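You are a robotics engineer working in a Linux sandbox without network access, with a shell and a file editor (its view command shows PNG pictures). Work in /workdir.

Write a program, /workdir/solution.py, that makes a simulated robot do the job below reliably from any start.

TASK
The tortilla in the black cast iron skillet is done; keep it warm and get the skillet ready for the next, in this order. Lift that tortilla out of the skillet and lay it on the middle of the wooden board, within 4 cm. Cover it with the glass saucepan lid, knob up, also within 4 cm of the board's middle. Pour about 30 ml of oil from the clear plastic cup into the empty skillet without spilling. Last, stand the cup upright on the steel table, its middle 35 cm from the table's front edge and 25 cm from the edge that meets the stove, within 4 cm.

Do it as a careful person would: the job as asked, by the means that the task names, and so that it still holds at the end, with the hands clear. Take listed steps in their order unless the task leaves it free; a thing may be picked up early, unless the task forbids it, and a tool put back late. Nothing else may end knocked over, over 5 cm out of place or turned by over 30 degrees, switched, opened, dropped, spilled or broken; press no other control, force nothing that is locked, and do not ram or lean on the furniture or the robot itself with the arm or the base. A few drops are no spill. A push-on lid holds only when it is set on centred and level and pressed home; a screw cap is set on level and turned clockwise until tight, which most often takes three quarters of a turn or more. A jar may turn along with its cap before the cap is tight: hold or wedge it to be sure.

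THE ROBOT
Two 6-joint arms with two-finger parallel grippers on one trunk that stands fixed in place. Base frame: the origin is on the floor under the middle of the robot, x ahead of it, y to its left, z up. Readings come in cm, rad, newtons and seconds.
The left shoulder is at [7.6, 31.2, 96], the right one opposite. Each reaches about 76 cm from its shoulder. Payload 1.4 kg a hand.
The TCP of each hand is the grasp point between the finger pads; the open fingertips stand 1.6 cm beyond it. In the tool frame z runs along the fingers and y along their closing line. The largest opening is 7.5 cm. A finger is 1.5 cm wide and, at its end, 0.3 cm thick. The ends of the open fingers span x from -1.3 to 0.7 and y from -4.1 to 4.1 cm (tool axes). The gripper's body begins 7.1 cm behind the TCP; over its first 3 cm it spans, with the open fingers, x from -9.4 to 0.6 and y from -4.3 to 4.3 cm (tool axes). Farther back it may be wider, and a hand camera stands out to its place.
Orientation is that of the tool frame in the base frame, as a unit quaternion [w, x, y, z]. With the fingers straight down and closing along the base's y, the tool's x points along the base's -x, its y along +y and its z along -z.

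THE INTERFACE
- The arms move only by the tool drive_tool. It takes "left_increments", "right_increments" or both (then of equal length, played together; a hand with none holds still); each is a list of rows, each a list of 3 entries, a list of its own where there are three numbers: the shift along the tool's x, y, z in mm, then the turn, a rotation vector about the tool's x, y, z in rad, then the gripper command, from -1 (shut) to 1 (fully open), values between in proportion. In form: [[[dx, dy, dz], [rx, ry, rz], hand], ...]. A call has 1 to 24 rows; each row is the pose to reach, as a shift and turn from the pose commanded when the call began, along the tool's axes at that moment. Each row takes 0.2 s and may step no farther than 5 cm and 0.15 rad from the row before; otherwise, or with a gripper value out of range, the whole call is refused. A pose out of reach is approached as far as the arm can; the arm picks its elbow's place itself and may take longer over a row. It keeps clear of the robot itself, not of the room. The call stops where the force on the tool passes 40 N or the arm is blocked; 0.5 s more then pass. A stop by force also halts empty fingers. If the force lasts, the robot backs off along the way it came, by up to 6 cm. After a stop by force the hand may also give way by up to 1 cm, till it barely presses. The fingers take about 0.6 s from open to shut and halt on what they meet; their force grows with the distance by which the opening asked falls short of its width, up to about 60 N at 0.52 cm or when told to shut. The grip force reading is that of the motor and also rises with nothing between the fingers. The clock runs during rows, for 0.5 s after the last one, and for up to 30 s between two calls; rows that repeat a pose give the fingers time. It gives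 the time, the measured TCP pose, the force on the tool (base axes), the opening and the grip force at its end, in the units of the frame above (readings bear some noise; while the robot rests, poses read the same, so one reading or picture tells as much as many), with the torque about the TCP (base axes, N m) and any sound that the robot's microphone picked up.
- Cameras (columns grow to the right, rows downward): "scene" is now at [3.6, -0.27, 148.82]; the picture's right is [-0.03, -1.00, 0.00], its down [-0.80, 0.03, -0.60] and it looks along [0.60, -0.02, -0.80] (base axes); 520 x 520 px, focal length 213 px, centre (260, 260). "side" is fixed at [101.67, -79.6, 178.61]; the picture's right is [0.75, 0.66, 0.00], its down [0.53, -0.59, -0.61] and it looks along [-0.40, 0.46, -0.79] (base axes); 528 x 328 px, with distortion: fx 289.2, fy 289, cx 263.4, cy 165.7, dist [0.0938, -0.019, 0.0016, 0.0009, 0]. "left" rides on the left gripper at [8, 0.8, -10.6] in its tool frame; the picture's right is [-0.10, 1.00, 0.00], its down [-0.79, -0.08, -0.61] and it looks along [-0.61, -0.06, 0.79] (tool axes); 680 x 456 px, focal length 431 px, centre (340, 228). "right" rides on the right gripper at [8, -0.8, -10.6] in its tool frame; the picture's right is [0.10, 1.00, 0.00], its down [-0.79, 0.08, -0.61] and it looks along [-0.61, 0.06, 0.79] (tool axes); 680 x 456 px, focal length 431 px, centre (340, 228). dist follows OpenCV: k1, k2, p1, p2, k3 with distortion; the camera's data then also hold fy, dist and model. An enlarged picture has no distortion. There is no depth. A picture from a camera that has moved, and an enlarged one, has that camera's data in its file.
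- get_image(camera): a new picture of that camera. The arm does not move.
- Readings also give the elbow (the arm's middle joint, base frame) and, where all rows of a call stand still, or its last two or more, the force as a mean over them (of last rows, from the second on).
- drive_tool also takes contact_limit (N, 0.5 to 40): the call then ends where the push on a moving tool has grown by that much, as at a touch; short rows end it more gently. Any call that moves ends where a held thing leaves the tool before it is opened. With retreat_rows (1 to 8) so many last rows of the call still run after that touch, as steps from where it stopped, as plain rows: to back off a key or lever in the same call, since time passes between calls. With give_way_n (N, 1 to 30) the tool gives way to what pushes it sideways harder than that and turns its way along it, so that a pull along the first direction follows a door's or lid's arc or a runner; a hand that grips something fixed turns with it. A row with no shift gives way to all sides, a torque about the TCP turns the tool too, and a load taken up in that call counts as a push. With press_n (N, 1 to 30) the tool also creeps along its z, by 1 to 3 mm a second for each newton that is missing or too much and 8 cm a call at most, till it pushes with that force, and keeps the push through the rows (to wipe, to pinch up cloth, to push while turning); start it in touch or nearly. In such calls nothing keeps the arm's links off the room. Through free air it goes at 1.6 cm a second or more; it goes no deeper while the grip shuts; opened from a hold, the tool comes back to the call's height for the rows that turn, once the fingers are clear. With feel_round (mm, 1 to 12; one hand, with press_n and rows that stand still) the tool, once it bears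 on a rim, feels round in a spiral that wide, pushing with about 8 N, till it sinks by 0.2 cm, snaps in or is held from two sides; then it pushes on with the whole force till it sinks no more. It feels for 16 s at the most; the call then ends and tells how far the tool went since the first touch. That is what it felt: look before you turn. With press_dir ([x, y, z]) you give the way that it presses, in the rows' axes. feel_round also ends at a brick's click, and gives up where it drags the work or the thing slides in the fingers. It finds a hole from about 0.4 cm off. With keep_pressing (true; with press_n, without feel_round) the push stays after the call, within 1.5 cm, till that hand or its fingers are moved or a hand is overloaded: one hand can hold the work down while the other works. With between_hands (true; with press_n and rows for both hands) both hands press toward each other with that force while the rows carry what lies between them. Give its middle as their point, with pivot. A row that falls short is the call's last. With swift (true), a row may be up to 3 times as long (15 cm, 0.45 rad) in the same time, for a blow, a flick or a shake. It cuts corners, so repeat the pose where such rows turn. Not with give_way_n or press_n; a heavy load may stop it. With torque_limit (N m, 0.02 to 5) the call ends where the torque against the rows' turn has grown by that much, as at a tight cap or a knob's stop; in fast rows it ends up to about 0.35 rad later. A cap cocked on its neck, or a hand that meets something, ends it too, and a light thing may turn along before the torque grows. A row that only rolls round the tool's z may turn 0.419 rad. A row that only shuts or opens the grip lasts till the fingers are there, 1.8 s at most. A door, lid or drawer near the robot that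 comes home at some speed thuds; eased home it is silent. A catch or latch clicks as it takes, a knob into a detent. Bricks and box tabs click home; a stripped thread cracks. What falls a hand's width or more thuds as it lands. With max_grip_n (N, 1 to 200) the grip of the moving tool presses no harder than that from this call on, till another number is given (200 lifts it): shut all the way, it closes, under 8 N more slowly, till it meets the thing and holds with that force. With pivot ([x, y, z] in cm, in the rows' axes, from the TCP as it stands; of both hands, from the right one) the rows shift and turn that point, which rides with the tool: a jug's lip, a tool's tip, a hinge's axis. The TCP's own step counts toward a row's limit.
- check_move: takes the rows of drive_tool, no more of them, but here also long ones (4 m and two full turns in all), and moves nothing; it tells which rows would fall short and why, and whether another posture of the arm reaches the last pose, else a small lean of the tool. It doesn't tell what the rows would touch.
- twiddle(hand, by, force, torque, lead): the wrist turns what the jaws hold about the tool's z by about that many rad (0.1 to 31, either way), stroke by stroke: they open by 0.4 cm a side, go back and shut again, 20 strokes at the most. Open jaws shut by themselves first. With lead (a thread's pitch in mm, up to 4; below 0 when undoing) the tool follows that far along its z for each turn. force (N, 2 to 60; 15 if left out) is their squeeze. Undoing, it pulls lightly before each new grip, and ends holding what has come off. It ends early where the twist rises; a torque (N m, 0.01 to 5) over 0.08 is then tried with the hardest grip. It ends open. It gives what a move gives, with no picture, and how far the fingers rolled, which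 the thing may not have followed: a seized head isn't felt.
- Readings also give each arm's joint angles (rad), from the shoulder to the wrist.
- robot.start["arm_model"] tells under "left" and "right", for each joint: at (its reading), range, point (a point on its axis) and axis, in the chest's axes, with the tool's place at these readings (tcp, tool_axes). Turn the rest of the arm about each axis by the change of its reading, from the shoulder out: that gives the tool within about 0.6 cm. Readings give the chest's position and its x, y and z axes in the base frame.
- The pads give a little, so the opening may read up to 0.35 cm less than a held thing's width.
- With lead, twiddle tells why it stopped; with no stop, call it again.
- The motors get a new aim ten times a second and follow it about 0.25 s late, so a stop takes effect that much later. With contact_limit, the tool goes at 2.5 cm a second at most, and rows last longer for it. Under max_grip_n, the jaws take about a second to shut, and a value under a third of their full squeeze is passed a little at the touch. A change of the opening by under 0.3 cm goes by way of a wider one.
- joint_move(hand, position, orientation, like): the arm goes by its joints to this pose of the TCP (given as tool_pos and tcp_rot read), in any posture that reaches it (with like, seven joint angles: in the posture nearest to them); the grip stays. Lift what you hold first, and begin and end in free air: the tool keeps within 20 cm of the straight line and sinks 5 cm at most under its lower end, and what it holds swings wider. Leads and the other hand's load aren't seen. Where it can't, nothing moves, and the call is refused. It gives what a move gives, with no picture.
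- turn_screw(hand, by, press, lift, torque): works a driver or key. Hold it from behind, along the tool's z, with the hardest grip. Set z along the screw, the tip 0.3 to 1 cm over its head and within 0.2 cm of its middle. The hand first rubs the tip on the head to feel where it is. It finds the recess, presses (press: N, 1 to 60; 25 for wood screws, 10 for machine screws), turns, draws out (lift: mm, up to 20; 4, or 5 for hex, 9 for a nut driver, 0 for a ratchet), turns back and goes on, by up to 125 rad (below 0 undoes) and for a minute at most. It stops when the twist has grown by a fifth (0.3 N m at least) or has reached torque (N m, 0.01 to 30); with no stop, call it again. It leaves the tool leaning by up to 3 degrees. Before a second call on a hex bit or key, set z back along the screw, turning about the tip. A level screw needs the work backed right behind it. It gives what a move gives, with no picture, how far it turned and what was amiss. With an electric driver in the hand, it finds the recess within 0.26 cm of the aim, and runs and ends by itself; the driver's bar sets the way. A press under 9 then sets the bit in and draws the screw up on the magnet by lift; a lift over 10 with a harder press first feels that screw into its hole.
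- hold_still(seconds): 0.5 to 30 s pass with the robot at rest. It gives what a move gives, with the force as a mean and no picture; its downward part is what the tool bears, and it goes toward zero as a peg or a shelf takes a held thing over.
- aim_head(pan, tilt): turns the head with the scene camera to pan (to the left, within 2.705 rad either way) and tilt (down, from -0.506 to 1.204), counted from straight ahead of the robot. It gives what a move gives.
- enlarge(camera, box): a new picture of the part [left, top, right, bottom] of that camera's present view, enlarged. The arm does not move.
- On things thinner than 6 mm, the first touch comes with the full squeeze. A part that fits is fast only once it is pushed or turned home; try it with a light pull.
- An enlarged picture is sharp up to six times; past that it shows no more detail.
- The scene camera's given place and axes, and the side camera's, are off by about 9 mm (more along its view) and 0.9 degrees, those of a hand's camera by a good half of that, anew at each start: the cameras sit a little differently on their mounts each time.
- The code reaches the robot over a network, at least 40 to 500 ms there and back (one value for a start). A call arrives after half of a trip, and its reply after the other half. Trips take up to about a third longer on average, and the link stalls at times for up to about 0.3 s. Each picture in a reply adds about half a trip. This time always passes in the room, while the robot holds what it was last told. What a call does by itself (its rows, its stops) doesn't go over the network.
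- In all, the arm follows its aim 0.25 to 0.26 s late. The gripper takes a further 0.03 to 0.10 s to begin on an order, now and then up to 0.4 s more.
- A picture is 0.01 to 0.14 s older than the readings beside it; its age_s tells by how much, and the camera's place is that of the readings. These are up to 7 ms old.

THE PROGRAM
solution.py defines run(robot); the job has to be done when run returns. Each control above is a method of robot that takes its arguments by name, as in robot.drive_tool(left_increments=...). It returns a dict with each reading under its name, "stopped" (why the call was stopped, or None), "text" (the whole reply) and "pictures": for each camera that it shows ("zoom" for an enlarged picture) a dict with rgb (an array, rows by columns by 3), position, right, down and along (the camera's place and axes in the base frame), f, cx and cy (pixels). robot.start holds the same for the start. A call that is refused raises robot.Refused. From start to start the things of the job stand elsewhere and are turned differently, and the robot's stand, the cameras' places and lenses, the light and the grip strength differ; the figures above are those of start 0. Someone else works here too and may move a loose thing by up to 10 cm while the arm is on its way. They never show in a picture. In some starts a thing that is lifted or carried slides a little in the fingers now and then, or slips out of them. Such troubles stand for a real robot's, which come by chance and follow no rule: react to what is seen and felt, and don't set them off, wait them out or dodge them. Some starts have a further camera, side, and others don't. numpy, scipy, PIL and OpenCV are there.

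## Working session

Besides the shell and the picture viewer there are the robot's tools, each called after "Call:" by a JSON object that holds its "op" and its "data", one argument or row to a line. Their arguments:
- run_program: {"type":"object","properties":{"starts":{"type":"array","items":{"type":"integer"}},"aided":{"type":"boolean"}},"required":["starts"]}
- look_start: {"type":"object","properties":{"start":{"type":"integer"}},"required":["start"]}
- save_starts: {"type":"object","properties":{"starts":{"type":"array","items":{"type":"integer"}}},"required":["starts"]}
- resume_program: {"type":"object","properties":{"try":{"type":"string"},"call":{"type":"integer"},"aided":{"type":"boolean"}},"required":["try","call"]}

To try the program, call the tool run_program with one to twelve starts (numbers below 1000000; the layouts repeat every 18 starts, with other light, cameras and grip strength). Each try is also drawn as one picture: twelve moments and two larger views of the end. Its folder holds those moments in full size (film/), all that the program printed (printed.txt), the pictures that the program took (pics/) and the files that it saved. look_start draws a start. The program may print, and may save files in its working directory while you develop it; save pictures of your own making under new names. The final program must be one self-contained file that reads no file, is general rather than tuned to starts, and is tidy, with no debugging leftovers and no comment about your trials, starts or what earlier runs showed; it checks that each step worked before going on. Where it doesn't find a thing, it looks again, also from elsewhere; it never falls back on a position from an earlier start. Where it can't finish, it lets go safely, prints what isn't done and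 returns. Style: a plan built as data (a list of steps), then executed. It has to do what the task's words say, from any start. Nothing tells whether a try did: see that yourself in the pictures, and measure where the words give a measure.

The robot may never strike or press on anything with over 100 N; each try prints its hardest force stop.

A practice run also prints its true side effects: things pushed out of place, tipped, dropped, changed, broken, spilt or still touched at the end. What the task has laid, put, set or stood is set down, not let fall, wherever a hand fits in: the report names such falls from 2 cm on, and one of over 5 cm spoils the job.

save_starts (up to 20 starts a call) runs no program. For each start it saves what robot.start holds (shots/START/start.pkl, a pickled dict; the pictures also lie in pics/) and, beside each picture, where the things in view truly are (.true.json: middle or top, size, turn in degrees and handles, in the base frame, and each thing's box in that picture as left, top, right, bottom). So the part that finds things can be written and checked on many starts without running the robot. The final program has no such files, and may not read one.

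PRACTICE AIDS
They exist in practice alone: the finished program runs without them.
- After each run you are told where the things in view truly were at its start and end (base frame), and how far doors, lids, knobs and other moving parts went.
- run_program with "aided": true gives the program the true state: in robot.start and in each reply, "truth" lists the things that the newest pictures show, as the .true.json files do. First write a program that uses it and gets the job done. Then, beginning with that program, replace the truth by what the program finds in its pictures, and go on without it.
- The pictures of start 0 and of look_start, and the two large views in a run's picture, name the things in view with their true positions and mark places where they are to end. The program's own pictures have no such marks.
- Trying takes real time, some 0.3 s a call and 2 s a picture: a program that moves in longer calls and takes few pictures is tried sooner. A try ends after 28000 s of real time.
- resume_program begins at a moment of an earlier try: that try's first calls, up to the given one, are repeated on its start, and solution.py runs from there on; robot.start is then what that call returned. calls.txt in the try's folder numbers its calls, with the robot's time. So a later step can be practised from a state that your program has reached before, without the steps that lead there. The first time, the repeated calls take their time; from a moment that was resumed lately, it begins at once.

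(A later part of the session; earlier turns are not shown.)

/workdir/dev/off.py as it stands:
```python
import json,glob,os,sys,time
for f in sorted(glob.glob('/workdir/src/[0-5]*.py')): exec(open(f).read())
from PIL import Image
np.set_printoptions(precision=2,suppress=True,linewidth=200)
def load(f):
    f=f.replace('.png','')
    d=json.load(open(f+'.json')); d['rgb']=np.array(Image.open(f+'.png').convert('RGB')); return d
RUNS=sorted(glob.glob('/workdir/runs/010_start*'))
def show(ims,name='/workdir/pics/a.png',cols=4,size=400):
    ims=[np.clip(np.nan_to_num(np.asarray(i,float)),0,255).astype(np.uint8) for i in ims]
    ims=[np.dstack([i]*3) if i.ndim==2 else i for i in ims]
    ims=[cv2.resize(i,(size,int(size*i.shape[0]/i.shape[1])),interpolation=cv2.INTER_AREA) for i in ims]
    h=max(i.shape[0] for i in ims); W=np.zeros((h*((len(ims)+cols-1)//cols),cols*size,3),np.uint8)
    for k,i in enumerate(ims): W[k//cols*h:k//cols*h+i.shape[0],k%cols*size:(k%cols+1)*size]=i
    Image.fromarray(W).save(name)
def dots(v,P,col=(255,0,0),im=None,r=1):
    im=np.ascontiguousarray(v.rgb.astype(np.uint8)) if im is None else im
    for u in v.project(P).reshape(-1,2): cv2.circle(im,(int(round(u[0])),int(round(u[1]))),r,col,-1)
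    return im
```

Call:
{"op": "run_program", "data": {
  "starts": [306,307,308,309,310,311,312,313,314,315,316,317],
  "aided": false
}}

```text
start 306: the program ran to its end; ended at 339 s after 251 calls; force stops 0; side effects: none; picture: runs/028_start306/film.png
truly, at the start (base frame, cm): tortilla middle [56.0, -42.5, 90.6], its own corners [[59.5, -48.6, 90.6], [62.0, -39.1, 90.6], [52.5, -36.4, 90.6], [49.9, -46.0, 90.6]], 100% lying open; board top [44.0, -8.0, 92.2], turned -90.0 degrees; saucepan lid middle [44.1, 29.1, 92.9], turned 1.0 degrees; deli cup middle [68.1, -8.7, 93.8], turned 8.0 degrees; cast iron skillet middle [59.0, -48.3, 93.4], turned -59.0 degrees; steel table top [70.0, 48.1, 90.0], turned -90.0 degrees; hot plate knob middle [48.2, -44.0, 80.0], turned to 180.0 degrees (shut 0.0, open 180.0); wooden board middle [44.0, -8.0, 91.1], turned -90.0 degrees; middle drawer middle [46.9, 48.2, 75.4], slid to 0.0 (shut 0.0, open 38.0); cooler handle middle [60.7, 59.5, 100.0], turned to 112.0 degrees (shut 112.0, open 0.0); offset spatula middle [42.0, 74.9, 91.4], turned -90.0 degrees; right drawer middle [46.9, 0.9, 75.4], slid to 0.0 (shut 0.0, open 38.0)
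truly, at the end (base frame, cm): tortilla middle [43.4, -7.4, 92.3], its own corners [[50.3, -8.5, 92.3], [44.5, -0.6, 92.3], [36.4, -6.3, 92.3], [42.3, -14.3, 92.3]], 100% lying open; board top [44.0, -8.0, 92.2], turned -90.0 degrees; saucepan lid middle [43.3, -7.7, 95.3], turned -37.0 degrees; deli cup middle [65.1, -4.6, 93.8], turned 25.0 degrees; cast iron skillet middle [59.0, -48.3, 93.4], turned -59.0 degrees; steel table top [70.0, 48.1, 90.0], turned -90.0 degrees; hot plate knob middle [48.2, -44.0, 80.0], turned to 180.0 degrees (shut 0.0, open 180.0); offset spatula middle [42.0, 74.9, 91.4], turned -90.0 degrees; middle drawer middle [46.9, 48.2, 75.4], slid to 0.0 (shut 0.0, open 38.0); cooler handle middle [60.7, 59.5, 100.0], turned to 112.0 degrees (shut 112.0, open 0.0)
truly, parts that move: hot plate knob turns from 0 (shut) to 180 (open) degrees: 180 at the start, 180 to 180 on the way, 180 at the end; middle drawer slides from 0 (shut) to 380 (open) mm: 0 at the start, 0 to 0 on the way, 0 at the end; cooler handle turns from 112 (shut) to 0 (open) degrees: 112 at the start, 112 to 112 on the way, 112 at the end; right drawer slides from 0 (shut) to 380 (open) mm: 0 at the start, 0 to 0 on the way, 0 at the end; press lever turns from 0 (shut) to 183 (open) degrees: 183 at the start, 183 to 183 on the way, 183 at the end; cooler lid turns from 0 (shut) to 108 (open) degrees: -0 at the start, -0 to -0 on the way, -0 at the end
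Trouble: the left arm was stopped: stopped in row 10 (left hand): the held thing left the tool; the commanded pose is now the measured one.
Done, with about 31 ml of oil in the skillet.

start 307: the program ran to its end; ended at 307 s after 236 calls; force stops 0; side effects: none; picture: runs/028_start307/film.png
truly, at the start (base frame, cm): tortilla middle [62.6, -41.2, 90.6], its own corners [[58.1, -46.5, 90.6], [67.9, -45.6, 90.6], [67.2, -35.8, 90.6], [57.3, -36.6, 90.6]], 100% lying open; board top [44.0, -8.0, 92.2], turned -90.0 degrees; saucepan lid middle [37.8, 25.0, 92.9], turned 76.0 degrees; deli cup middle [64.7, -4.2, 93.8], turned -100.0 degrees; cast iron skillet middle [58.2, -46.0, 93.4], turned -129.0 degrees; hot plate knob middle [48.2, -44.0, 80.0], turned to 180.0 degrees (shut 0.0, open 180.0); wooden board middle [44.0, -8.0, 91.1], turned -90.0 degrees; middle drawer middle [46.9, 48.2, 75.4], slid to 0.0 (shut 0.0, open 38.0); cooler handle middle [60.7, 59.5, 100.0], turned to 112.0 degrees (shut 112.0, open 0.0); offset spatula middle [42.0, 74.9, 91.4], turned -90.0 degrees; right drawer middle [46.9, 0.9, 75.4], slid to 0.0 (shut 0.0, open 38.0)
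truly, at the end (base frame, cm): tortilla middle [43.9, -7.9, 92.3], its own corners [[44.1, -15.0, 92.3], [50.8, -7.8, 92.3], [43.8, -0.9, 92.3], [36.9, -8.1, 92.3]], 100% lying open; board top [44.0, -8.0, 92.2], turned -90.0 degrees; saucepan lid middle [44.0, -8.2, 95.3], turned 40.0 degrees; deli cup middle [65.4, -4.5, 93.8], turned -97.0 degrees; cast iron skillet middle [58.2, -46.0, 93.4], turned -129.0 degrees; steel table top [70.0, 48.1, 90.0], turned -90.0 degrees; hot plate knob middle [48.2, -44.0, 80.0], turned to 180.0 degrees (shut 0.0, open 180.0); offset spatula middle [42.0, 74.9, 91.4], turned -90.0 degrees; middle drawer middle [46.9, 48.2, 75.4], slid to 0.0 (shut 0.0, open 38.0); cooler handle middle [60.7, 59.5, 100.0], turned to 112.0 degrees (shut 112.0, open 0.0)
truly, parts that move: hot plate knob turns from 0 (shut) to 180 (open) degrees: 180 at the start, 180 to 180 on the way, 180 at the end; middle drawer slides from 0 (shut) to 380 (open) mm: 0 at the start, 0 to 0 on the way, 0 at the end; cooler handle turns from 112 (shut) to 0 (open) degrees: 112 at the start, 112 to 112 on the way, 112 at the end; right drawer slides from 0 (shut) to 380 (open) mm: 0 at the start, 0 to 0 on the way, 0 at the end; press lever turns from 0 (shut) to 183 (open) degrees: 183 at the start, 183 to 183 on the way, 183 at the end; cooler lid turns from 0 (shut) to 108 (open) degrees: -0 at the start, -0 to -0 on the way, -0 at the end
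Done, with about 29 ml of oil in the skillet.

start 308: the program ran to its end; ended at 299 s after 231 calls; force stops 0; side effects: none; picture: runs/028_start308/film.png
truly, at the start (base frame, cm): tortilla middle [54.7, -43.7, 90.6], its own corners [[61.6, -45.2, 90.6], [56.2, -36.9, 90.6], [47.8, -42.2, 90.6], [53.2, -50.5, 90.6]], 100% lying open; board top [44.0, -8.0, 92.2], turned -90.0 degrees; saucepan lid middle [47.0, 25.9, 92.9], turned 24.0 degrees; deli cup middle [71.0, -17.1, 93.8], turned -160.0 degrees; cast iron skillet middle [61.1, -45.4, 93.4], turned -12.0 degrees; steel table top [70.0, 48.1, 90.0], turned -90.0 degrees; hot plate knob middle [48.2, -44.0, 80.0], turned to 180.0 degrees (shut 0.0, open 180.0); wooden board middle [44.0, -8.0, 91.1], turned -90.0 degrees; middle drawer middle [46.9, 48.2, 75.4], slid to 0.0 (shut 0.0, open 38.0); cooler handle middle [60.7, 59.5, 100.0], turned to 112.0 degrees (shut 112.0, open 0.0); offset spatula middle [42.0, 74.9, 91.4], turned -90.0 degrees; right drawer middle [46.9, 0.9, 75.4], slid to 0.0 (shut 0.0, open 38.0)
truly, at the end (base frame, cm): tortilla middle [43.6, -8.8, 92.3], its own corners [[49.0, -4.3, 92.3], [39.1, -3.5, 92.3], [38.2, -13.4, 92.3], [48.1, -14.2, 92.3]], 100% lying open; board top [44.0, -8.0, 92.2], turned -90.0 degrees; saucepan lid middle [44.0, -8.4, 95.3], turned -15.0 degrees; deli cup middle [64.7, -4.1, 93.8], turned -120.0 degrees; cast iron skillet middle [61.1, -45.4, 93.4], turned -12.0 degrees; steel table top [70.0, 48.1, 90.0], turned -90.0 degrees; hot plate knob middle [48.2, -44.0, 80.0], turned to 180.0 degrees (shut 0.0, open 180.0); offset spatula middle [42.0, 74.9, 91.4], turned -90.0 degrees; middle drawer middle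 [46.9, 48.2, 75.4], slid to 0.0 (shut 0.0, open 38.0); cooler handle middle [60.7, 59.5, 100.0], turned to 112.0 degrees (shut 112.0, open 0.0)
truly, parts that move: hot plate knob turns from 0 (shut) to 180 (open) degrees: 180 at the start, 180 to 180 on the way, 180 at the end; middle drawer slides from 0 (shut) to 380 (open) mm: 0 at the start, 0 to 0 on the way, 0 at the end; cooler handle turns from 112 (shut) to 0 (open) degrees: 112 at the start, 112 to 112 on the way, 112 at the end; right drawer slides from 0 (shut) to 380 (open) mm: 0 at the start, 0 to 0 on the way, 0 at the end; press lever turns from 0 (shut) to 183 (open) degrees: 183 at the start, 183 to 183 on the way, 183 at the end; cooler lid turns from 0 (shut) to 108 (open) degrees: -0 at the start, -0 to -0 on the way, -0 at the end
Done, with about 32 ml of oil in the skillet.

start 309: the program ran to its end; ended at 324 s after 233 calls; force stops 0; side effects: none; picture: runs/028_start309/film.png
truly, at the start (base frame, cm): tortilla middle [63.7, -53.2, 90.6], its own corners [[56.7, -53.9, 90.6], [64.4, -60.1, 90.6], [70.7, -52.6, 90.6], [63.0, -46.3, 90.6]], 100% lying open; board top [44.0, -18.0, 92.2], turned -90.0 degrees; saucepan lid middle [51.0, 17.0, 92.9], turned 7.0 degrees; deli cup middle [73.6, -27.7, 93.8], turned -179.0 degrees; cast iron skillet middle [57.1, -53.6, 93.4], turned -173.0 degrees; steel table top [70.0, 38.1, 90.0], turned -90.0 degrees; middle drawer middle [46.9, 38.2, 75.4], slid to 0.0 (shut 0.0, open 38.0); hot plate knob middle [48.2, -54.0, 80.0], turned to 180.0 degrees (shut 0.0, open 180.0); cooler handle middle [60.7, 49.5, 100.0], turned to 112.0 degrees (shut 112.0, open 0.0); wooden board middle [44.0, -18.0, 91.1], turned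 -90.0 degrees; offset spatula middle [42.0, 64.9, 91.4], turned -90.0 degrees; cooler lid middle [70.3, 49.5, 107.8], turned to -0.0 degrees (shut 0.0, open 108.0); beach cooler middle [70.5, 49.5, 98.2], turned -90.0 degrees
truly, at the end (base frame, cm): tortilla middle [43.7, -17.6, 92.3], its own corners [[38.1, -21.9, 92.3], [47.9, -23.1, 92.3], [49.3, -13.3, 92.3], [39.4, -12.1, 92.3]], 100% lying open; board top [44.0, -18.0, 92.2], turned -90.0 degrees; saucepan lid middle [44.6, -17.2, 95.3], turned -28.0 degrees; deli cup middle [65.3, -14.4, 93.8], turned -145.0 degrees; cast iron skillet middle [57.1, -53.6, 93.4], turned -173.0 degrees; steel table top [70.0, 38.1, 90.0], turned -90.0 degrees; offset spatula middle [42.0, 64.9, 91.4], turned -90.0 degrees; hot plate knob middle [48.2, -54.0, 80.0], turned to 180.0 degrees (shut 0.0, open 180.0); cooler handle middle [60.7, 49.5, 100.0], turned to 112.0 degrees (shut 112.0, open 0.0); middle drawer middle [46.9, 38.2, 75.4], slid to 0.0 (shut 0.0, open 38.0); wooden board middle [44.0, -18.0, 91.1], turned -90.0 degrees
truly, parts that move: middle drawer slides from 0 (shut) to 380 (open) mm: 0 at the start, 0 to 0 on the way, 0 at the end; hot plate knob turns from 0 (shut) to 180 (open) degrees: 180 at the start, 180 to 180 on the way, 180 at the end; cooler handle turns from 112 (shut) to 0 (open) degrees: 112 at the start, 112 to 112 on the way, 112 at the end; cooler lid turns from 0 (shut) to 108 (open) degrees: -0 at the start, -0 to -0 on the way, -0 at the end; right drawer slides from 0 (shut) to 380 (open) mm: 0 at the start, 0 to 0 on the way, 0 at the end; press lever turns from 0 (shut) to 183 (open) degrees: 183 at the start, 183 to 183 on the way, 183 at the end
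Done, with about 33 ml of oil in the skillet.

start 310: the program ran to its end; ended at 302 s after 231 calls; force stops 0; side effects: none; picture: runs/028_start310/film.png
truly, at the start (base frame, cm): tortilla middle [57.8, -50.6, 90.6], its own corners [[61.6, -56.5, 90.6], [63.6, -46.8, 90.6], [53.9, -44.6, 90.6], [51.9, -54.4, 90.6]], 100% lying open; board top [42.3, -16.4, 92.2], turned -80.0 degrees; saucepan lid middle [42.7, 22.6, 92.9], turned -170.0 degrees; deli cup middle [73.6, -23.5, 93.8], turned 88.0 degrees; cast iron skillet middle [61.1, -56.2, 93.4], turned -56.0 degrees; middle drawer middle [46.9, 38.2, 75.4], slid to 0.0 (shut 0.0, open 38.0); hot plate knob middle [48.2, -54.0, 80.0], turned to 180.0 degrees (shut 0.0, open 180.0); cooler handle middle [60.7, 49.5, 100.0], turned to 112.0 degrees (shut 112.0, open 0.0); wooden board middle [42.3, -16.4, 91.1], turned -80.0 degrees; offset spatula middle [42.0, 64.9, 91.4], turned -90.0 degrees; cooler lid middle [70.3, 49.5, 107.8], turned to -0.0 degrees (shut 0.0, open 108.0)
truly, at the end (base frame, cm): tortilla middle [41.7, -16.2, 92.3], its own corners [[48.6, -17.6, 92.3], [43.0, -9.4, 92.3], [34.7, -14.8, 92.3], [40.3, -23.0, 92.3]], 100% lying open; board top [42.3, -16.4, 92.2], turned -80.0 degrees; saucepan lid middle [41.2, -17.7, 95.3], turned 149.0 degrees; deli cup middle [65.2, -14.7, 93.8], turned 57.0 degrees; cast iron skillet middle [61.1, -56.2, 93.4], turned -56.0 degrees; steel table top [70.0, 38.1, 90.0], turned -90.0 degrees; offset spatula middle [42.0, 64.9, 91.4], turned -90.0 degrees; hot plate knob middle [48.2, -54.0, 80.0], turned to 180.0 degrees (shut 0.0, open 180.0); cooler handle middle [60.7, 49.5, 100.0], turned to 112.0 degrees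 (shut 112.0, open 0.0); middle drawer middle [46.9, 38.2, 75.4], slid to 0.0 (shut 0.0, open 38.0); wooden board middle [42.3, -16.4, 91.1], turned -80.0 degrees
truly, parts that move: middle drawer slides from 0 (shut) to 380 (open) mm: 0 at the start, 0 to 0 on the way, 0 at the end; hot plate knob turns from 0 (shut) to 180 (open) degrees: 180 at the start, 180 to 180 on the way, 180 at the end; cooler handle turns from 112 (shut) to 0 (open) degrees: 112 at the start, 112 to 112 on the way, 112 at the end; cooler lid turns from 0 (shut) to 108 (open) degrees: -0 at the start, -0 to -0 on the way, -0 at the end; right drawer slides from 0 (shut) to 380 (open) mm: 0 at the start, 0 to 0 on the way, 0 at the end; press lever turns from 0 (shut) to 183 (open) degrees: 183 at the start, 183 to 183 on the way, 183 at the end
Done, with about 31 ml of oil in the skillet.

start 311: the program ran to its end; ended at 333 s after 245 calls; force stops 0; side effects: none; picture: runs/028_start311/film.png
truly, at the start (base frame, cm): tortilla middle [59.0, -47.4, 90.6], its own corners [[64.2, -52.1, 90.6], [63.6, -42.2, 90.6], [53.7, -42.6, 90.6], [54.3, -52.6, 90.6]], 100% lying open; board top [49.0, -13.0, 92.2], turned -90.0 degrees; saucepan lid middle [47.5, 28.4, 92.9], turned 131.0 degrees; deli cup middle [72.7, -14.9, 93.8], turned -94.0 degrees; cast iron skillet middle [63.7, -51.9, 93.4], turned -41.0 degrees; wooden board middle [49.0, -13.0, 91.1], turned -90.0 degrees; middle drawer middle [51.9, 43.2, 75.4], slid to 0.0 (shut 0.0, open 38.0); right drawer middle [51.9, -4.1, 75.4], slid to 0.0 (shut 0.0, open 38.0); hot plate knob middle [53.2, -49.0, 80.0], turned to 180.0 degrees (shut 0.0, open 180.0); cooler handle middle [65.7, 54.5,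 100.0], turned to 112.0 degrees (shut 112.0, open 0.0)
truly, at the end (base frame, cm): tortilla middle [48.7, -13.2, 92.3], its own corners [[55.7, -13.8, 92.3], [49.3, -6.3, 92.3], [41.7, -12.6, 92.3], [48.0, -20.2, 92.3]], 100% lying open; board top [49.0, -13.0, 92.2], turned -90.0 degrees; saucepan lid middle [49.4, -12.3, 95.3], turned 88.0 degrees; deli cup middle [70.1, -9.4, 93.8], turned -65.0 degrees; cast iron skillet middle [63.7, -51.9, 93.4], turned -41.0 degrees; offset spatula middle [47.0, 69.9, 91.4], turned -90.0 degrees; hot plate knob middle [53.2, -49.0, 80.0], turned to 180.0 degrees (shut 0.0, open 180.0); middle drawer middle [51.9, 43.2, 75.4], slid to 0.0 (shut 0.0, open 38.0); cooler handle middle [65.7, 54.5, 100.0], turned to 112.0 degrees (shut 112.0, open 0.0)
truly, parts that move: middle drawer slides from 0 (shut) to 380 (open) mm: 0 at the start, 0 to 0 on the way, 0 at the end; right drawer slides from 0 (shut) to 380 (open) mm: 0 at the start, 0 to 0 on the way, 0 at the end; hot plate knob turns from 0 (shut) to 180 (open) degrees: 180 at the start, 180 to 180 on the way, 180 at the end; cooler handle turns from 112 (shut) to 0 (open) degrees: 112 at the start, 112 to 112 on the way, 112 at the end; press lever turns from 0 (shut) to 183 (open) degrees: 183 at the start, 183 to 183 on the way, 183 at the end; cooler lid turns from 0 (shut) to 108 (open) degrees: -0 at the start, -0 to -0 on the way, -0 at the end
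Done, with about 30 ml of oil in the skillet.

start 312: the program ran to its end; ended at 373 s after 237 calls; force stops 0; side effects: none; picture: runs/028_start312/film.png
truly, at the start (base frame, cm): tortilla middle [64.2, -40.0, 90.6], its own corners [[71.3, -39.9, 90.6], [64.1, -33.1, 90.6], [57.2, -40.2, 90.6], [64.4, -47.0, 90.6]], 100% lying open; board top [44.0, -8.0, 92.2], turned -90.0 degrees; saucepan lid middle [51.1, 27.5, 92.9], turned -93.0 degrees; deli cup middle [74.2, -20.5, 93.8], turned -9.0 degrees; cast iron skillet middle [70.8, -40.1, 93.4], turned 2.0 degrees; hot plate knob middle [48.2, -44.0, 80.0], turned to 180.0 degrees (shut 0.0, open 180.0); wooden board middle [44.0, -8.0, 91.1], turned -90.0 degrees; middle drawer middle [46.9, 48.2, 75.4], slid to 0.0 (shut 0.0, open 38.0); cooler handle middle [60.7, 59.5, 100.0], turned to 112.0 degrees (shut 112.0, open 0.0); offset spatula middle [42.0, 74.9, 91.4], turned -90.0 degrees; right drawer middle [46.9, 0.9, 75.4], slid to 0.0 (shut 0.0, open 38.0)
truly, at the end (base frame, cm): tortilla middle [42.2, -6.5, 92.3], its own corners [[46.9, -1.3, 92.3], [37.1, -1.8, 92.3], [37.4, -11.7, 92.4], [47.4, -11.2, 92.3]], 100% lying open; board top [44.0, -8.0, 92.2], turned -90.0 degrees; saucepan lid middle [43.5, -5.1, 95.3], turned -136.0 degrees; deli cup middle [65.3, -5.7, 93.8], turned 37.0 degrees; cast iron skillet middle [70.8, -40.1, 93.4], turned 3.0 degrees; steel table top [70.0, 48.1, 90.0], turned -90.0 degrees; middle drawer middle [46.9, 48.2, 75.4], slid to 0.0 (shut 0.0, open 38.0); hot plate knob middle [48.2, -44.0, 80.0], turned to 180.0 degrees (shut 0.0, open 180.0); cooler handle middle [60.7, 59.5, 100.0], turned to 112.0 degrees (shut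 112.0, open 0.0); offset spatula middle [42.0, 74.9, 91.4], turned -90.0 degrees
truly, parts that move: hot plate knob turns from 0 (shut) to 180 (open) degrees: 180 at the start, 180 to 180 on the way, 180 at the end; middle drawer slides from 0 (shut) to 380 (open) mm: 0 at the start, 0 to 0 on the way, 0 at the end; cooler handle turns from 112 (shut) to 0 (open) degrees: 112 at the start, 112 to 112 on the way, 112 at the end; right drawer slides from 0 (shut) to 380 (open) mm: 0 at the start, 0 to 0 on the way, 0 at the end; press lever turns from 0 (shut) to 183 (open) degrees: 183 at the start, 183 to 183 on the way, 183 at the end; cooler lid turns from 0 (shut) to 108 (open) degrees: -0 at the start, -0 to -0 on the way, -0 at the end
Done, with about 31 ml of oil in the skillet.

start 313: the program ran to its end; ended at 346 s after 246 calls; force stops 0; side effects: none; picture: runs/028_start313/film.png
truly, at the start (base frame, cm): tortilla middle [58.2, -43.1, 90.6], its own corners [[59.5, -50.0, 90.6], [65.0, -41.8, 90.6], [56.9, -36.2, 90.6], [51.3, -44.4, 90.6]], 100% lying open; board top [44.0, -8.0, 92.2], turned -90.0 degrees; saucepan lid middle [40.6, 30.8, 92.9], turned -113.0 degrees; deli cup middle [67.4, -7.4, 93.8], turned 73.0 degrees; cast iron skillet middle [59.2, -49.6, 93.4], turned -78.0 degrees; steel table top [70.0, 48.1, 90.0], turned -90.0 degrees; hot plate knob middle [48.2, -44.0, 80.0], turned to 180.0 degrees (shut 0.0, open 180.0); wooden board middle [44.0, -8.0, 91.1], turned -90.0 degrees; middle drawer middle [46.9, 48.2, 75.4], slid to 0.0 (shut 0.0, open 38.0); cooler handle middle [60.7, 59.5, 100.0], turned to 112.0 degrees (shut 112.0, open 0.0); offset spatula middle [42.0, 74.9, 91.4], turned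 -90.0 degrees; right drawer middle [46.9, 0.9, 75.4], slid to 0.0 (shut 0.0, open 38.0)
truly, at the end (base frame, cm): tortilla middle [43.9, -8.1, 92.3], its own corners [[49.6, -12.1, 92.3], [47.9, -2.4, 92.3], [38.1, -4.0, 92.3], [39.8, -13.8, 92.3]], 100% lying open; board top [44.0, -8.0, 92.2], turned -90.0 degrees; saucepan lid middle [44.0, -8.7, 95.3], turned -159.0 degrees; deli cup middle [65.6, -4.5, 93.8], turned 100.0 degrees; cast iron skillet middle [59.2, -49.6, 93.4], turned -78.0 degrees; steel table top [70.0, 48.1, 90.0], turned -90.0 degrees; hot plate knob middle [48.2, -44.0, 80.0], turned to 180.0 degrees (shut 0.0, open 180.0); offset spatula middle [42.0, 74.9, 91.4], turned -90.0 degrees; middle drawer middle [46.9, 48.2, 75.4], slid to 0.0 (shut 0.0, open 38.0); cooler handle middle [60.7, 59.5, 100.0], turned to 112.0 degrees (shut 112.0, open 0.0)
truly, parts that move: hot plate knob turns from 0 (shut) to 180 (open) degrees: 180 at the start, 180 to 180 on the way, 180 at the end; middle drawer slides from 0 (shut) to 380 (open) mm: 0 at the start, 0 to 0 on the way, 0 at the end; cooler handle turns from 112 (shut) to 0 (open) degrees: 112 at the start, 112 to 112 on the way, 112 at the end; right drawer slides from 0 (shut) to 380 (open) mm: 0 at the start, 0 to 0 on the way, 0 at the end; press lever turns from 0 (shut) to 183 (open) degrees: 183 at the start, 183 to 183 on the way, 183 at the end; cooler lid turns from 0 (shut) to 108 (open) degrees: -0 at the start, -0 to -0 on the way, -0 at the end
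Done, with about 33 ml of oil in the skillet.

start 314: the program ran to its end; ended at 421 s after 289 calls; force stops 0; side effects: none; picture: runs/028_start314/film.png
truly, at the start (base frame, cm): tortilla middle [64.4, -49.0, 90.6], its own corners [[62.3, -55.7, 90.6], [71.0, -51.2, 90.6], [66.6, -42.3, 90.6], [57.8, -46.9, 90.6]], 100% lying open; board top [49.0, -13.0, 92.2], turned -90.0 degrees; saucepan lid middle [54.1, 21.3, 92.9], turned -30.0 degrees; deli cup middle [75.0, -23.5, 93.8], turned -14.0 degrees; cast iron skillet middle [62.2, -55.2, 93.4], turned -107.0 degrees; steel table top [75.0, 43.1, 90.0], turned -90.0 degrees; wooden board middle [49.0, -13.0, 91.1], turned -90.0 degrees; middle drawer middle [51.9, 43.2, 75.4], slid to 0.0 (shut 0.0, open 38.0); right drawer middle [51.9, -4.1, 75.4], slid to 0.0 (shut 0.0, open 38.0); hot plate knob middle [53.2, -49.0, 80.0], turned to 180.0 degrees (shut 0.0, open 180.0); cooler handle middle [65.7, 54.5, 100.0], turned to 112.0 degrees (shut 112.0, open 0.0)
truly, at the end (base frame, cm): tortilla middle [48.6, -13.6, 92.3], its own corners [[51.3, -20.1, 92.3], [55.0, -10.9, 92.3], [46.0, -7.0, 92.3], [42.2, -16.2, 92.3]], 100% lying open; board top [49.0, -13.0, 92.2], turned -90.0 degrees; saucepan lid middle [49.3, -13.2, 95.3], turned -65.0 degrees; deli cup middle [69.7, -9.7, 93.8], turned 31.0 degrees; cast iron skillet middle [62.2, -55.2, 93.4], turned -107.0 degrees; steel table top [75.0, 43.1, 90.0], turned -90.0 degrees; offset spatula middle [47.0, 69.9, 91.4], turned -90.0 degrees; hot plate knob middle [53.2, -49.0, 80.0], turned to 180.0 degrees (shut 0.0, open 180.0); middle drawer middle [51.9, 43.2, 75.4], slid to 0.0 (shut 0.0, open 38.0); cooler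 handle middle [65.7, 54.5, 100.0], turned to 112.0 degrees (shut 112.0, open 0.0)
truly, parts that move: middle drawer slides from 0 (shut) to 380 (open) mm: 0 at the start, 0 to 0 on the way, 0 at the end; right drawer slides from 0 (shut) to 380 (open) mm: 0 at the start, 0 to 0 on the way, 0 at the end; hot plate knob turns from 0 (shut) to 180 (open) degrees: 180 at the start, 180 to 180 on the way, 180 at the end; cooler handle turns from 112 (shut) to 0 (open) degrees: 112 at the start, 112 to 112 on the way, 112 at the end; press lever turns from 0 (shut) to 183 (open) degrees: 183 at the start, 183 to 183 on the way, 183 at the end; cooler lid turns from 0 (shut) to 108 (open) degrees: -0 at the start, -0 to -0 on the way, -0 at the end
Done, with about 32 ml of oil in the skillet.

start 315: the program ran to its end; ended at 329 s after 240 calls; force stops 0; side effects: none; picture: runs/028_start315/film.png
truly, at the start (base frame, cm): tortilla middle [57.9, -53.5, 90.6], its own corners [[57.7, -60.5, 90.6], [64.8, -53.6, 90.6], [58.0, -46.4, 90.6], [50.9, -53.3, 90.6]], 100% lying open; board top [41.3, -16.1, 92.2], turned 88.0 degrees; saucepan lid middle [44.3, 23.2, 92.9], turned -43.0 degrees; deli cup middle [71.8, -30.2, 93.8], turned 104.0 degrees; cast iron skillet middle [57.5, -60.0, 93.4], turned -90.0 degrees; middle drawer middle [46.9, 38.2, 75.4], slid to 0.0 (shut 0.0, open 38.0); hot plate knob middle [48.2, -54.0, 80.0], turned to 180.0 degrees (shut 0.0, open 180.0); cooler handle middle [60.7, 49.5, 100.0], turned to 112.0 degrees (shut 112.0, open 0.0); wooden board middle [41.3, -16.1, 91.1], turned 88.0 degrees; offset spatula middle [42.0, 64.9, 91.4], turned -90.0 degrees; cooler lid middle [70.3, 49.5, 107.8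], turned to -0.0 degrees (shut 0.0, open 108.0); beach cooler middle [70.5, 49.5, 98.2], turned -90.0 degrees
truly, at the end (base frame, cm): tortilla middle [40.6, -15.7, 92.3], its own corners [[45.9, -20.3, 92.3], [45.1, -10.5, 92.3], [35.2, -11.2, 92.3], [36.0, -21.1, 92.3]], 100% lying open; board top [41.3, -16.1, 92.2], turned 88.0 degrees; saucepan lid middle [40.6, -16.0, 95.3], turned -86.0 degrees; deli cup middle [65.4, -15.0, 93.8], turned 78.0 degrees; cast iron skillet middle [57.5, -60.0, 93.4], turned -90.0 degrees; steel table top [70.0, 38.1, 90.0], turned -90.0 degrees; offset spatula middle [42.0, 64.9, 91.4], turned -90.0 degrees; hot plate knob middle [48.2, -54.0, 80.0], turned to 180.0 degrees (shut 0.0, open 180.0); cooler handle middle [60.7, 49.5, 100.0], turned to 112.0 degrees (shut 112.0, open 0.0); middle drawer middle [46.9, 38.2, 75.4], slid to 0.0 (shut 0.0, open 38.0); wooden board middle [41.3, -16.1, 91.1], turned 88.0 degrees
truly, parts that move: middle drawer slides from 0 (shut) to 380 (open) mm: 0 at the start, 0 to 0 on the way, 0 at the end; hot plate knob turns from 0 (shut) to 180 (open) degrees: 180 at the start, 180 to 180 on the way, 180 at the end; cooler handle turns from 112 (shut) to 0 (open) degrees: 112 at the start, 112 to 112 on the way, 112 at the end; cooler lid turns from 0 (shut) to 108 (open) degrees: -0 at the start, -0 to -0 on the way, -0 at the end; right drawer slides from 0 (shut) to 380 (open) mm: 0 at the start, 0 to 0 on the way, 0 at the end; press lever turns from 0 (shut) to 183 (open) degrees: 183 at the start, 183 to 183 on the way, 183 at the end
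Done, with about 31 ml of oil in the skillet.

start 316: the program ran to its end; ended at 336 s after 238 calls; force stops 0; side effects: none; picture: runs/028_start316/film.png
truly, at the start (base frame, cm): tortilla middle [54.4, -43.4, 90.6], its own corners [[57.6, -49.7, 90.6], [60.6, -40.3, 90.6], [51.3, -37.1, 90.6], [48.2, -46.5, 90.6]], 100% lying open; board top [44.0, -8.0, 92.2], turned -90.0 degrees; saucepan lid middle [46.4, 29.6, 92.9], turned -86.0 degrees; deli cup middle [70.3, -12.4, 93.8], turned 20.0 degrees; cast iron skillet middle [57.1, -49.4, 93.4], turned -62.0 degrees; steel table top [70.0, 48.1, 90.0], turned -90.0 degrees; hot plate knob middle [48.2, -44.0, 80.0], turned to 180.0 degrees (shut 0.0, open 180.0); wooden board middle [44.0, -8.0, 91.1], turned -90.0 degrees; middle drawer middle [46.9, 48.2, 75.4], slid to 0.0 (shut 0.0, open 38.0); cooler handle middle [60.7, 59.5, 100.0], turned to 112.0 degrees (shut 112.0, open 0.0); offset spatula middle [42.0, 74.9, 91.4], turned -90.0 degrees; right drawer middle [46.9, 0.9, 75.4], slid to 0.0 (shut 0.0, open 38.0)
truly, at the end (base frame, cm): tortilla middle [44.1, -8.5, 92.3], its own corners [[50.7, -10.8, 92.3], [46.5, -2.0, 92.3], [37.5, -6.1, 92.3], [41.7, -15.0, 92.3]], 100% lying open; board top [44.0, -8.0, 92.2], turned -90.0 degrees; saucepan lid middle [45.3, -7.7, 95.3], turned -131.0 degrees; deli cup middle [65.5, -2.9, 93.8], turned 64.0 degrees; cast iron skillet middle [57.1, -49.4, 93.4], turned -62.0 degrees; steel table top [70.0, 48.1, 90.0], turned -90.0 degrees; hot plate knob middle [48.2, -44.0, 80.0], turned to 180.0 degrees (shut 0.0, open 180.0); middle drawer middle [46.9, 48.2, 75.4], slid to 0.0 (shut 0.0, open 38.0); offset spatula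 middle [42.0, 74.9, 91.4], turned -90.0 degrees; cooler handle middle [60.7, 59.5, 100.0], turned to 112.0 degrees (shut 112.0, open 0.0)
truly, parts that move: hot plate knob turns from 0 (shut) to 180 (open) degrees: 180 at the start, 180 to 180 on the way, 180 at the end; middle drawer slides from 0 (shut) to 380 (open) mm: 0 at the start, 0 to 0 on the way, 0 at the end; cooler handle turns from 112 (shut) to 0 (open) degrees: 112 at the start, 112 to 112 on the way, 112 at the end; right drawer slides from 0 (shut) to 380 (open) mm: 0 at the start, 0 to 0 on the way, 0 at the end; press lever turns from 0 (shut) to 183 (open) degrees: 183 at the start, 183 to 183 on the way, 183 at the end; cooler lid turns from 0 (shut) to 108 (open) degrees: -0 at the start, -0 to -0 on the way, -0 at the end
Done, with about 31 ml of oil in the skillet.

start 317: the program ran to its end; ended at 368 s after 232 calls; force stops 0; side effects: none; picture: runs/028_start317/film.png
truly, at the start (base frame, cm): tortilla middle [62.7, -39.7, 90.6], its own corners [[62.0, -46.7, 90.6], [69.6, -40.3, 90.6], [63.4, -32.6, 90.6], [55.7, -39.0, 90.6]], 100% lying open; board top [44.0, -8.0, 92.2], turned -90.0 degrees; saucepan lid middle [47.5, 27.9, 92.9], turned 59.0 degrees; deli cup middle [69.1, -11.9, 93.8], turned -111.0 degrees; cast iron skillet middle [61.8, -46.2, 93.4], turned -95.0 degrees; steel table top [70.0, 48.1, 90.0], turned -90.0 degrees; hot plate knob middle [48.2, -44.0, 80.0], turned to 180.0 degrees (shut 0.0, open 180.0); wooden board middle [44.0, -8.0, 91.1], turned -90.0 degrees; middle drawer middle [46.9, 48.2, 75.4], slid to 0.0 (shut 0.0, open 38.0); cooler handle middle [60.7, 59.5, 100.0], turned to 112.0 degrees (shut 112.0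, open 0.0); offset spatula middle [42.0, 74.9, 91.4], turned -90.0 degrees; right drawer middle [46.9, 0.9, 75.4], slid to 0.0 (shut 0.0, open 38.0)
truly, at the end (base frame, cm): tortilla middle [43.9, -8.1, 92.3], its own corners [[48.2, -13.6, 92.3], [49.4, -3.9, 92.3], [39.6, -2.4, 92.3], [38.4, -12.3, 92.3]], 100% lying open; board top [44.0, -8.0, 92.2], turned -90.0 degrees; saucepan lid middle [43.8, -9.1, 95.3], turned 17.0 degrees; deli cup middle [64.8, -4.9, 93.8], turned -86.0 degrees; cast iron skillet middle [61.8, -46.2, 93.4], turned -95.0 degrees; steel table top [70.0, 48.1, 90.0], turned -90.0 degrees; hot plate knob middle [48.2, -44.0, 80.0], turned to 180.0 degrees (shut 0.0, open 180.0); offset spatula middle [42.0, 74.9, 91.4], turned -90.0 degrees; middle drawer middle [46.9, 48.2, 75.4], slid to 0.0 (shut 0.0, open 38.0); cooler handle middle [60.7, 59.5, 100.0], turned to 112.0 degrees (shut 112.0, open 0.0)
truly, parts that move: hot plate knob turns from 0 (shut) to 180 (open) degrees: 180 at the start, 180 to 180 on the way, 180 at the end; middle drawer slides from 0 (shut) to 380 (open) mm: 0 at the start, 0 to 0 on the way, 0 at the end; cooler handle turns from 112 (shut) to 0 (open) degrees: 112 at the start, 112 to 112 on the way, 112 at the end; right drawer slides from 0 (shut) to 380 (open) mm: 0 at the start, 0 to 0 on the way, 0 at the end; press lever turns from 0 (shut) to 183 (open) degrees: 183 at the start, 183 to 183 on the way, 183 at the end; cooler lid turns from 0 (shut) to 108 (open) degrees: -0 at the start, -0 to -0 on the way, -0 at the end
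Done, with about 32 ml of oil in the skillet.
```

View /workdir/runs/028_start306/film.png

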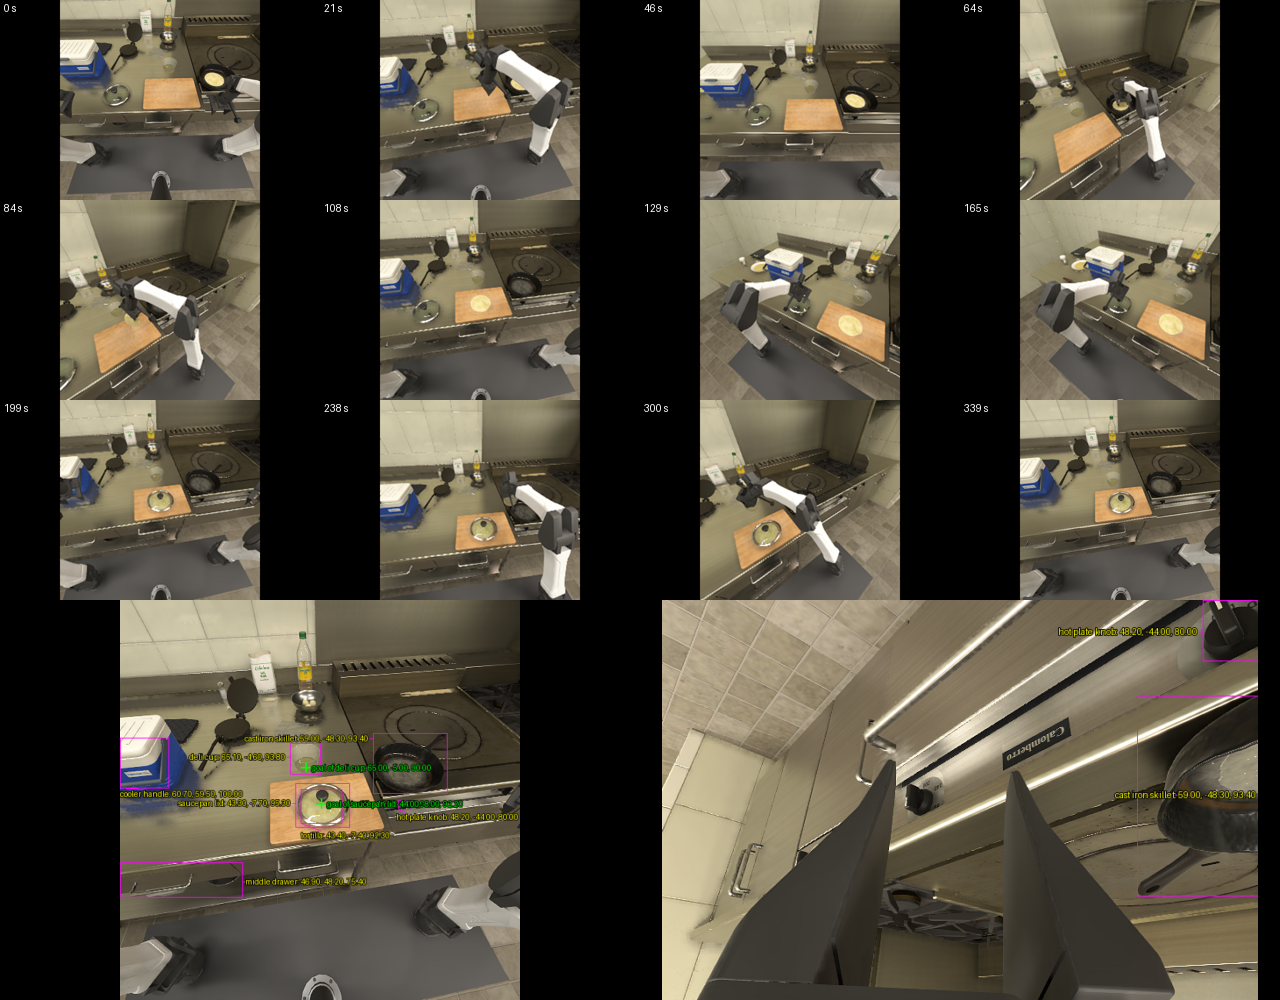

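```bash
cd /workdir; ls runs/028_start306 runs/028_start306/film; ls runs/028_start306/pics | tail -8; cat dev/pud.py; cat dev/t12.py; cat dev/mont.py
```

```text
runs/028_start306:
calls.txt
film
film.png
pics
printed.txt
solution.py

runs/028_start306/film:
00_0s.png
01_21s.png
02_46s.png
03_64s.png
04_84s.png
05_108s.png
06_129s.png
07_165s.png
08_199s.png
09_238s.png
10_300s.png
11_339s.png
281_zoom.json
281_zoom.png
283_zoom.json
283_zoom.png
285_zoom.json
285_zoom.png
287_zoom.json
287_zoom.png
exec(open('/workdir/dev/off.py').read())
import pickle
from scipy.ndimage import gaussian_filter
from scipy.optimize import minimize
def mk(d):
    v=View.__new__(View); v.rgb=d['rgb'].astype(np.float32); v.eye=d['eye']; v.axes=d['axes']; v.f=d['f']; v.middle=d['middle']; return v
def level(d,full=False):
    v=mk(d); c=d['cup']; L=v.logs(1.0); B=L.mean(2)
    ridge=cv2.GaussianBlur(np.minimum(B-cv2.medianBlur(B,5)*0-cv2.GaussianBlur(B,(0,0),8),0.12),(0,0),2.0)
    def rim(x): return -v.sample(ridge,(c+[x[0],x[1],0]+circle(x[2],7.6,200)[:,0])[None]).mean()
    x=min((minimize(rim,[a,0,5.7],method='Nelder-Mead',options=dict(initial_simplex=np.array([a,0,5.7])+0.08*np.vstack([np.zeros(3),np.eye(3)]),xatol=1e-3,fatol=1e-7)) for a in (-0.3,0,0.3)),key=lambda r:r.fun).x
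    c=c+[x[0],x[1],0]; a=np.arctan2(*(v.eye-c)[[1,0]])
    H=np.arange(0.5,3,0.01); out=[]
    for ang,ch in ((a,L[...,0]-L[...,1]),(a+np.pi,-B)):
        P=np.array([c+circle(4.6,h,60,(ang-0.5,ang+0.5))[:,0] for h in H])
        g=-gaussian_filter(np.median(v.sample(np.ascontiguousarray(ch),P),axis=1),4,order=1)
        w=np.maximum(g-0.6*g.max(),0); out.append((H*w).sum()/w.sum())
    el=np.arctan2(v.eye[2]-92,apart(v.eye,c))
    h=np.mean(out); r=4.6+(out[1]-out[0])/2/np.tan(el)
    return (h,r,x[2]) if full else h
def cups(r): return [pickle.load(open(f,'rb')) for f in sorted(glob.glob(r+'/cup*.pkl'))]
def pud(r): return pickle.load(open(r+'/pud.pkl','rb'))
exec(open('/workdir/dev/pud.py').read())
for r in sorted(sum([glob.glob('/workdir/runs/'+a) for a in sys.argv[1:]],[])):
    if not os.path.exists(r+'/pud.pkl'): continue
    P=pud(r); sk=P[0]['skillet']; dry=floor_map(mk(P[0]),sk); out=[]; t=time.time()
    for d in P[1:]:
        rim=d['hidden'][:60]; m=glints(mk(d),dry,d['skillet'],(rim,d['hidden'][60:]))
        out.append(np.pi*puddle_radius(m,(rim[rim[:,2].argmin()]-d['skillet'])[:2])**2*PUDDLE_DEPTH)
    C=cups(r); a,b=level(C[0],True),level(C[-1],True)
    print(r[-12:],' '.join('%.0f'%x for x in out),'| cup %.1f'%((a[0]-b[0])*np.pi*((a[1]+b[1])/2*5.68/a[2])**2),'%.2fs'%((time.time()-t)/len(P)))
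import sys
from PIL import Image, ImageDraw
out=sys.argv[1]; cols=int(sys.argv[2]); size=int(sys.argv[3]); fs=sys.argv[4:]
ims=[Image.open(f).convert('RGB') for f in fs]
ims=[im.resize((size,int(size*im.height/im.width)),Image.LANCZOS) for im in ims]
h=max(im.height for im in ims); rows=(len(ims)+cols-1)//cols
W=Image.new('RGB',(cols*size,rows*h))
for i,(im,f) in enumerate(zip(ims,fs)):
    ImageDraw.Draw(im).text((3,3),'/'.join(x for x in f.split('/')[-3:] if x!='pics'),fill=(255,255,0))
    W.paste(im,(i%cols*size,i//cols*h))
W.save(out)
```

```bash
cd /workdir; cmp solution.py solution_clean_v1.py && echo same; cat dev/off.py; cat runs/028_start306/pics/281_zoom.json; echo; grep -n "" runs/028_start306/calls.txt | sed -n '20,45p;225,252p' | cut -c1-170; ls runs/028_start306/pics | wc -l
```

```text
same
import json,glob,os,sys,time
for f in sorted(glob.glob('/workdir/src/[0-5]*.py')): exec(open(f).read())
from PIL import Image
np.set_printoptions(precision=2,suppress=True,linewidth=200)
def load(f):
    f=f.replace('.png','')
    d=json.load(open(f+'.json')); d['rgb']=np.array(Image.open(f+'.png').convert('RGB')); return d
RUNS=sorted(glob.glob('/workdir/runs/010_start*'))
def show(ims,name='/workdir/pics/a.png',cols=4,size=400):
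    ims=[np.clip(np.nan_to_num(np.asarray(i,float)),0,255).astype(np.uint8) for i in ims]
    ims=[np.dstack([i]*3) if i.ndim==2 else i for i in ims]
    ims=[cv2.resize(i,(size,int(size*i.shape[0]/i.shape[1])),interpolation=cv2.INTER_AREA) for i in ims]
    h=max(i.shape[0] for i in ims); W=np.zeros((h*((len(ims)+cols-1)//cols),cols*size,3),np.uint8)
    for k,i in enumerate(ims): W[k//cols*h:k//cols*h+i.shape[0],k%cols*size:(k%cols+1)*size]=i
    Image.fromarray(W).save(name)
def dots(v,P,col=(255,0,0),im=None,r=1):
    im=np.ascontiguousarray(v.rgb.astype(np.uint8)) if im is None else im
    for u in v.project(P).reshape(-1,2): cv2.circle(im,(int(round(u[0])),int(round(u[1]))),r,col,-1)
    return im
{"position": [3.47, -1.29, 148.78], "right": [-0.1585, -0.9874, 0.0], "down": [-0.7892, 0.1267, -0.6009], "along": [0.5933, -0.0952, -0.7993], "f": 1474.6, "cx": 254.3, "cy": 254.3, "age_s": 0.028}
20:20 35.2 s aim_head
21:21 35.3 s enlarge
22:22 36.5 s aim_head
23:23 36.6 s enlarge
24:24 37.9 s aim_head
25:25 38.0 s enlarge
26:26 39.5 s aim_head
27:27 39.5 s enlarge
28:28 41.2 s aim_head
29:29 41.2 s enlarge
30:30 42.5 s aim_head
31:31 42.6 s enlarge
32:32 44.7 s aim_head
33:33 44.8 s enlarge
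34:34 46.3 s aim_head
35:35 46.4 s enlarge
36:36 48.1 s aim_head
37:37 48.2 s enlarge
38:38 52.0 s drive_tool
39:39 53.1 s aim_head
40:40 53.2 s enlarge
41:41 55.3 s drive_tool
42:42 56.5 s drive_tool
43:43 57.5 s drive_tool
44:44 57.6 s enlarge
45:45 59.7 s drive_tool
225:225 307.5 s drive_tool
226:226 308.5 s drive_tool
227:227 309.6 s drive_tool
228:228 310.6 s drive_tool
229:229 311.6 s drive_tool
230:230 312.6 s drive_tool
231:231 313.6 s drive_tool
232:232 314.7 s drive_tool
233:233 316.5 s drive_tool
234:234 318.1 s drive_tool
235:235 319.3 s drive_tool
236:236 324.8 s drive_tool
237:237 328.8 s drive_tool
238:238 330.2 s aim_head
239:239 330.3 s enlarge
240:240 331.6 s aim_head
241:241 331.7 s enlarge
242:242 333.4 s aim_head
243:243 333.5 s enlarge
244:244 334.7 s aim_head
245:245 334.8 s enlarge
246:246 336.0 s aim_head
247:247 336.1 s enlarge
248:248 337.6 s aim_head
249:249 337.7 s enlarge
250:250 338.9 s aim_head
251:251 339.0 s enlarge
150
```

```bash
cd /workdir; python3 - <<'E'
from PIL import Image, ImageDraw
import glob
fs=sorted(glob.glob('runs/028_start*/film.png'))
W=Image.new('RGB',(4*400,3*330))
for i,f in enumerate(fs):
    im=Image.open(f).convert('RGB').crop((200,660,520,924)).resize((400,330),Image.LANCZOS)
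    ImageDraw.Draw(im).text((3,3),f.split('/')[1],fill=(255,255,255))
    W.paste(im,(i%4*400,i//4*330))
W.save('/tmp/ends028.png')
E
```

```text
(no output)
```

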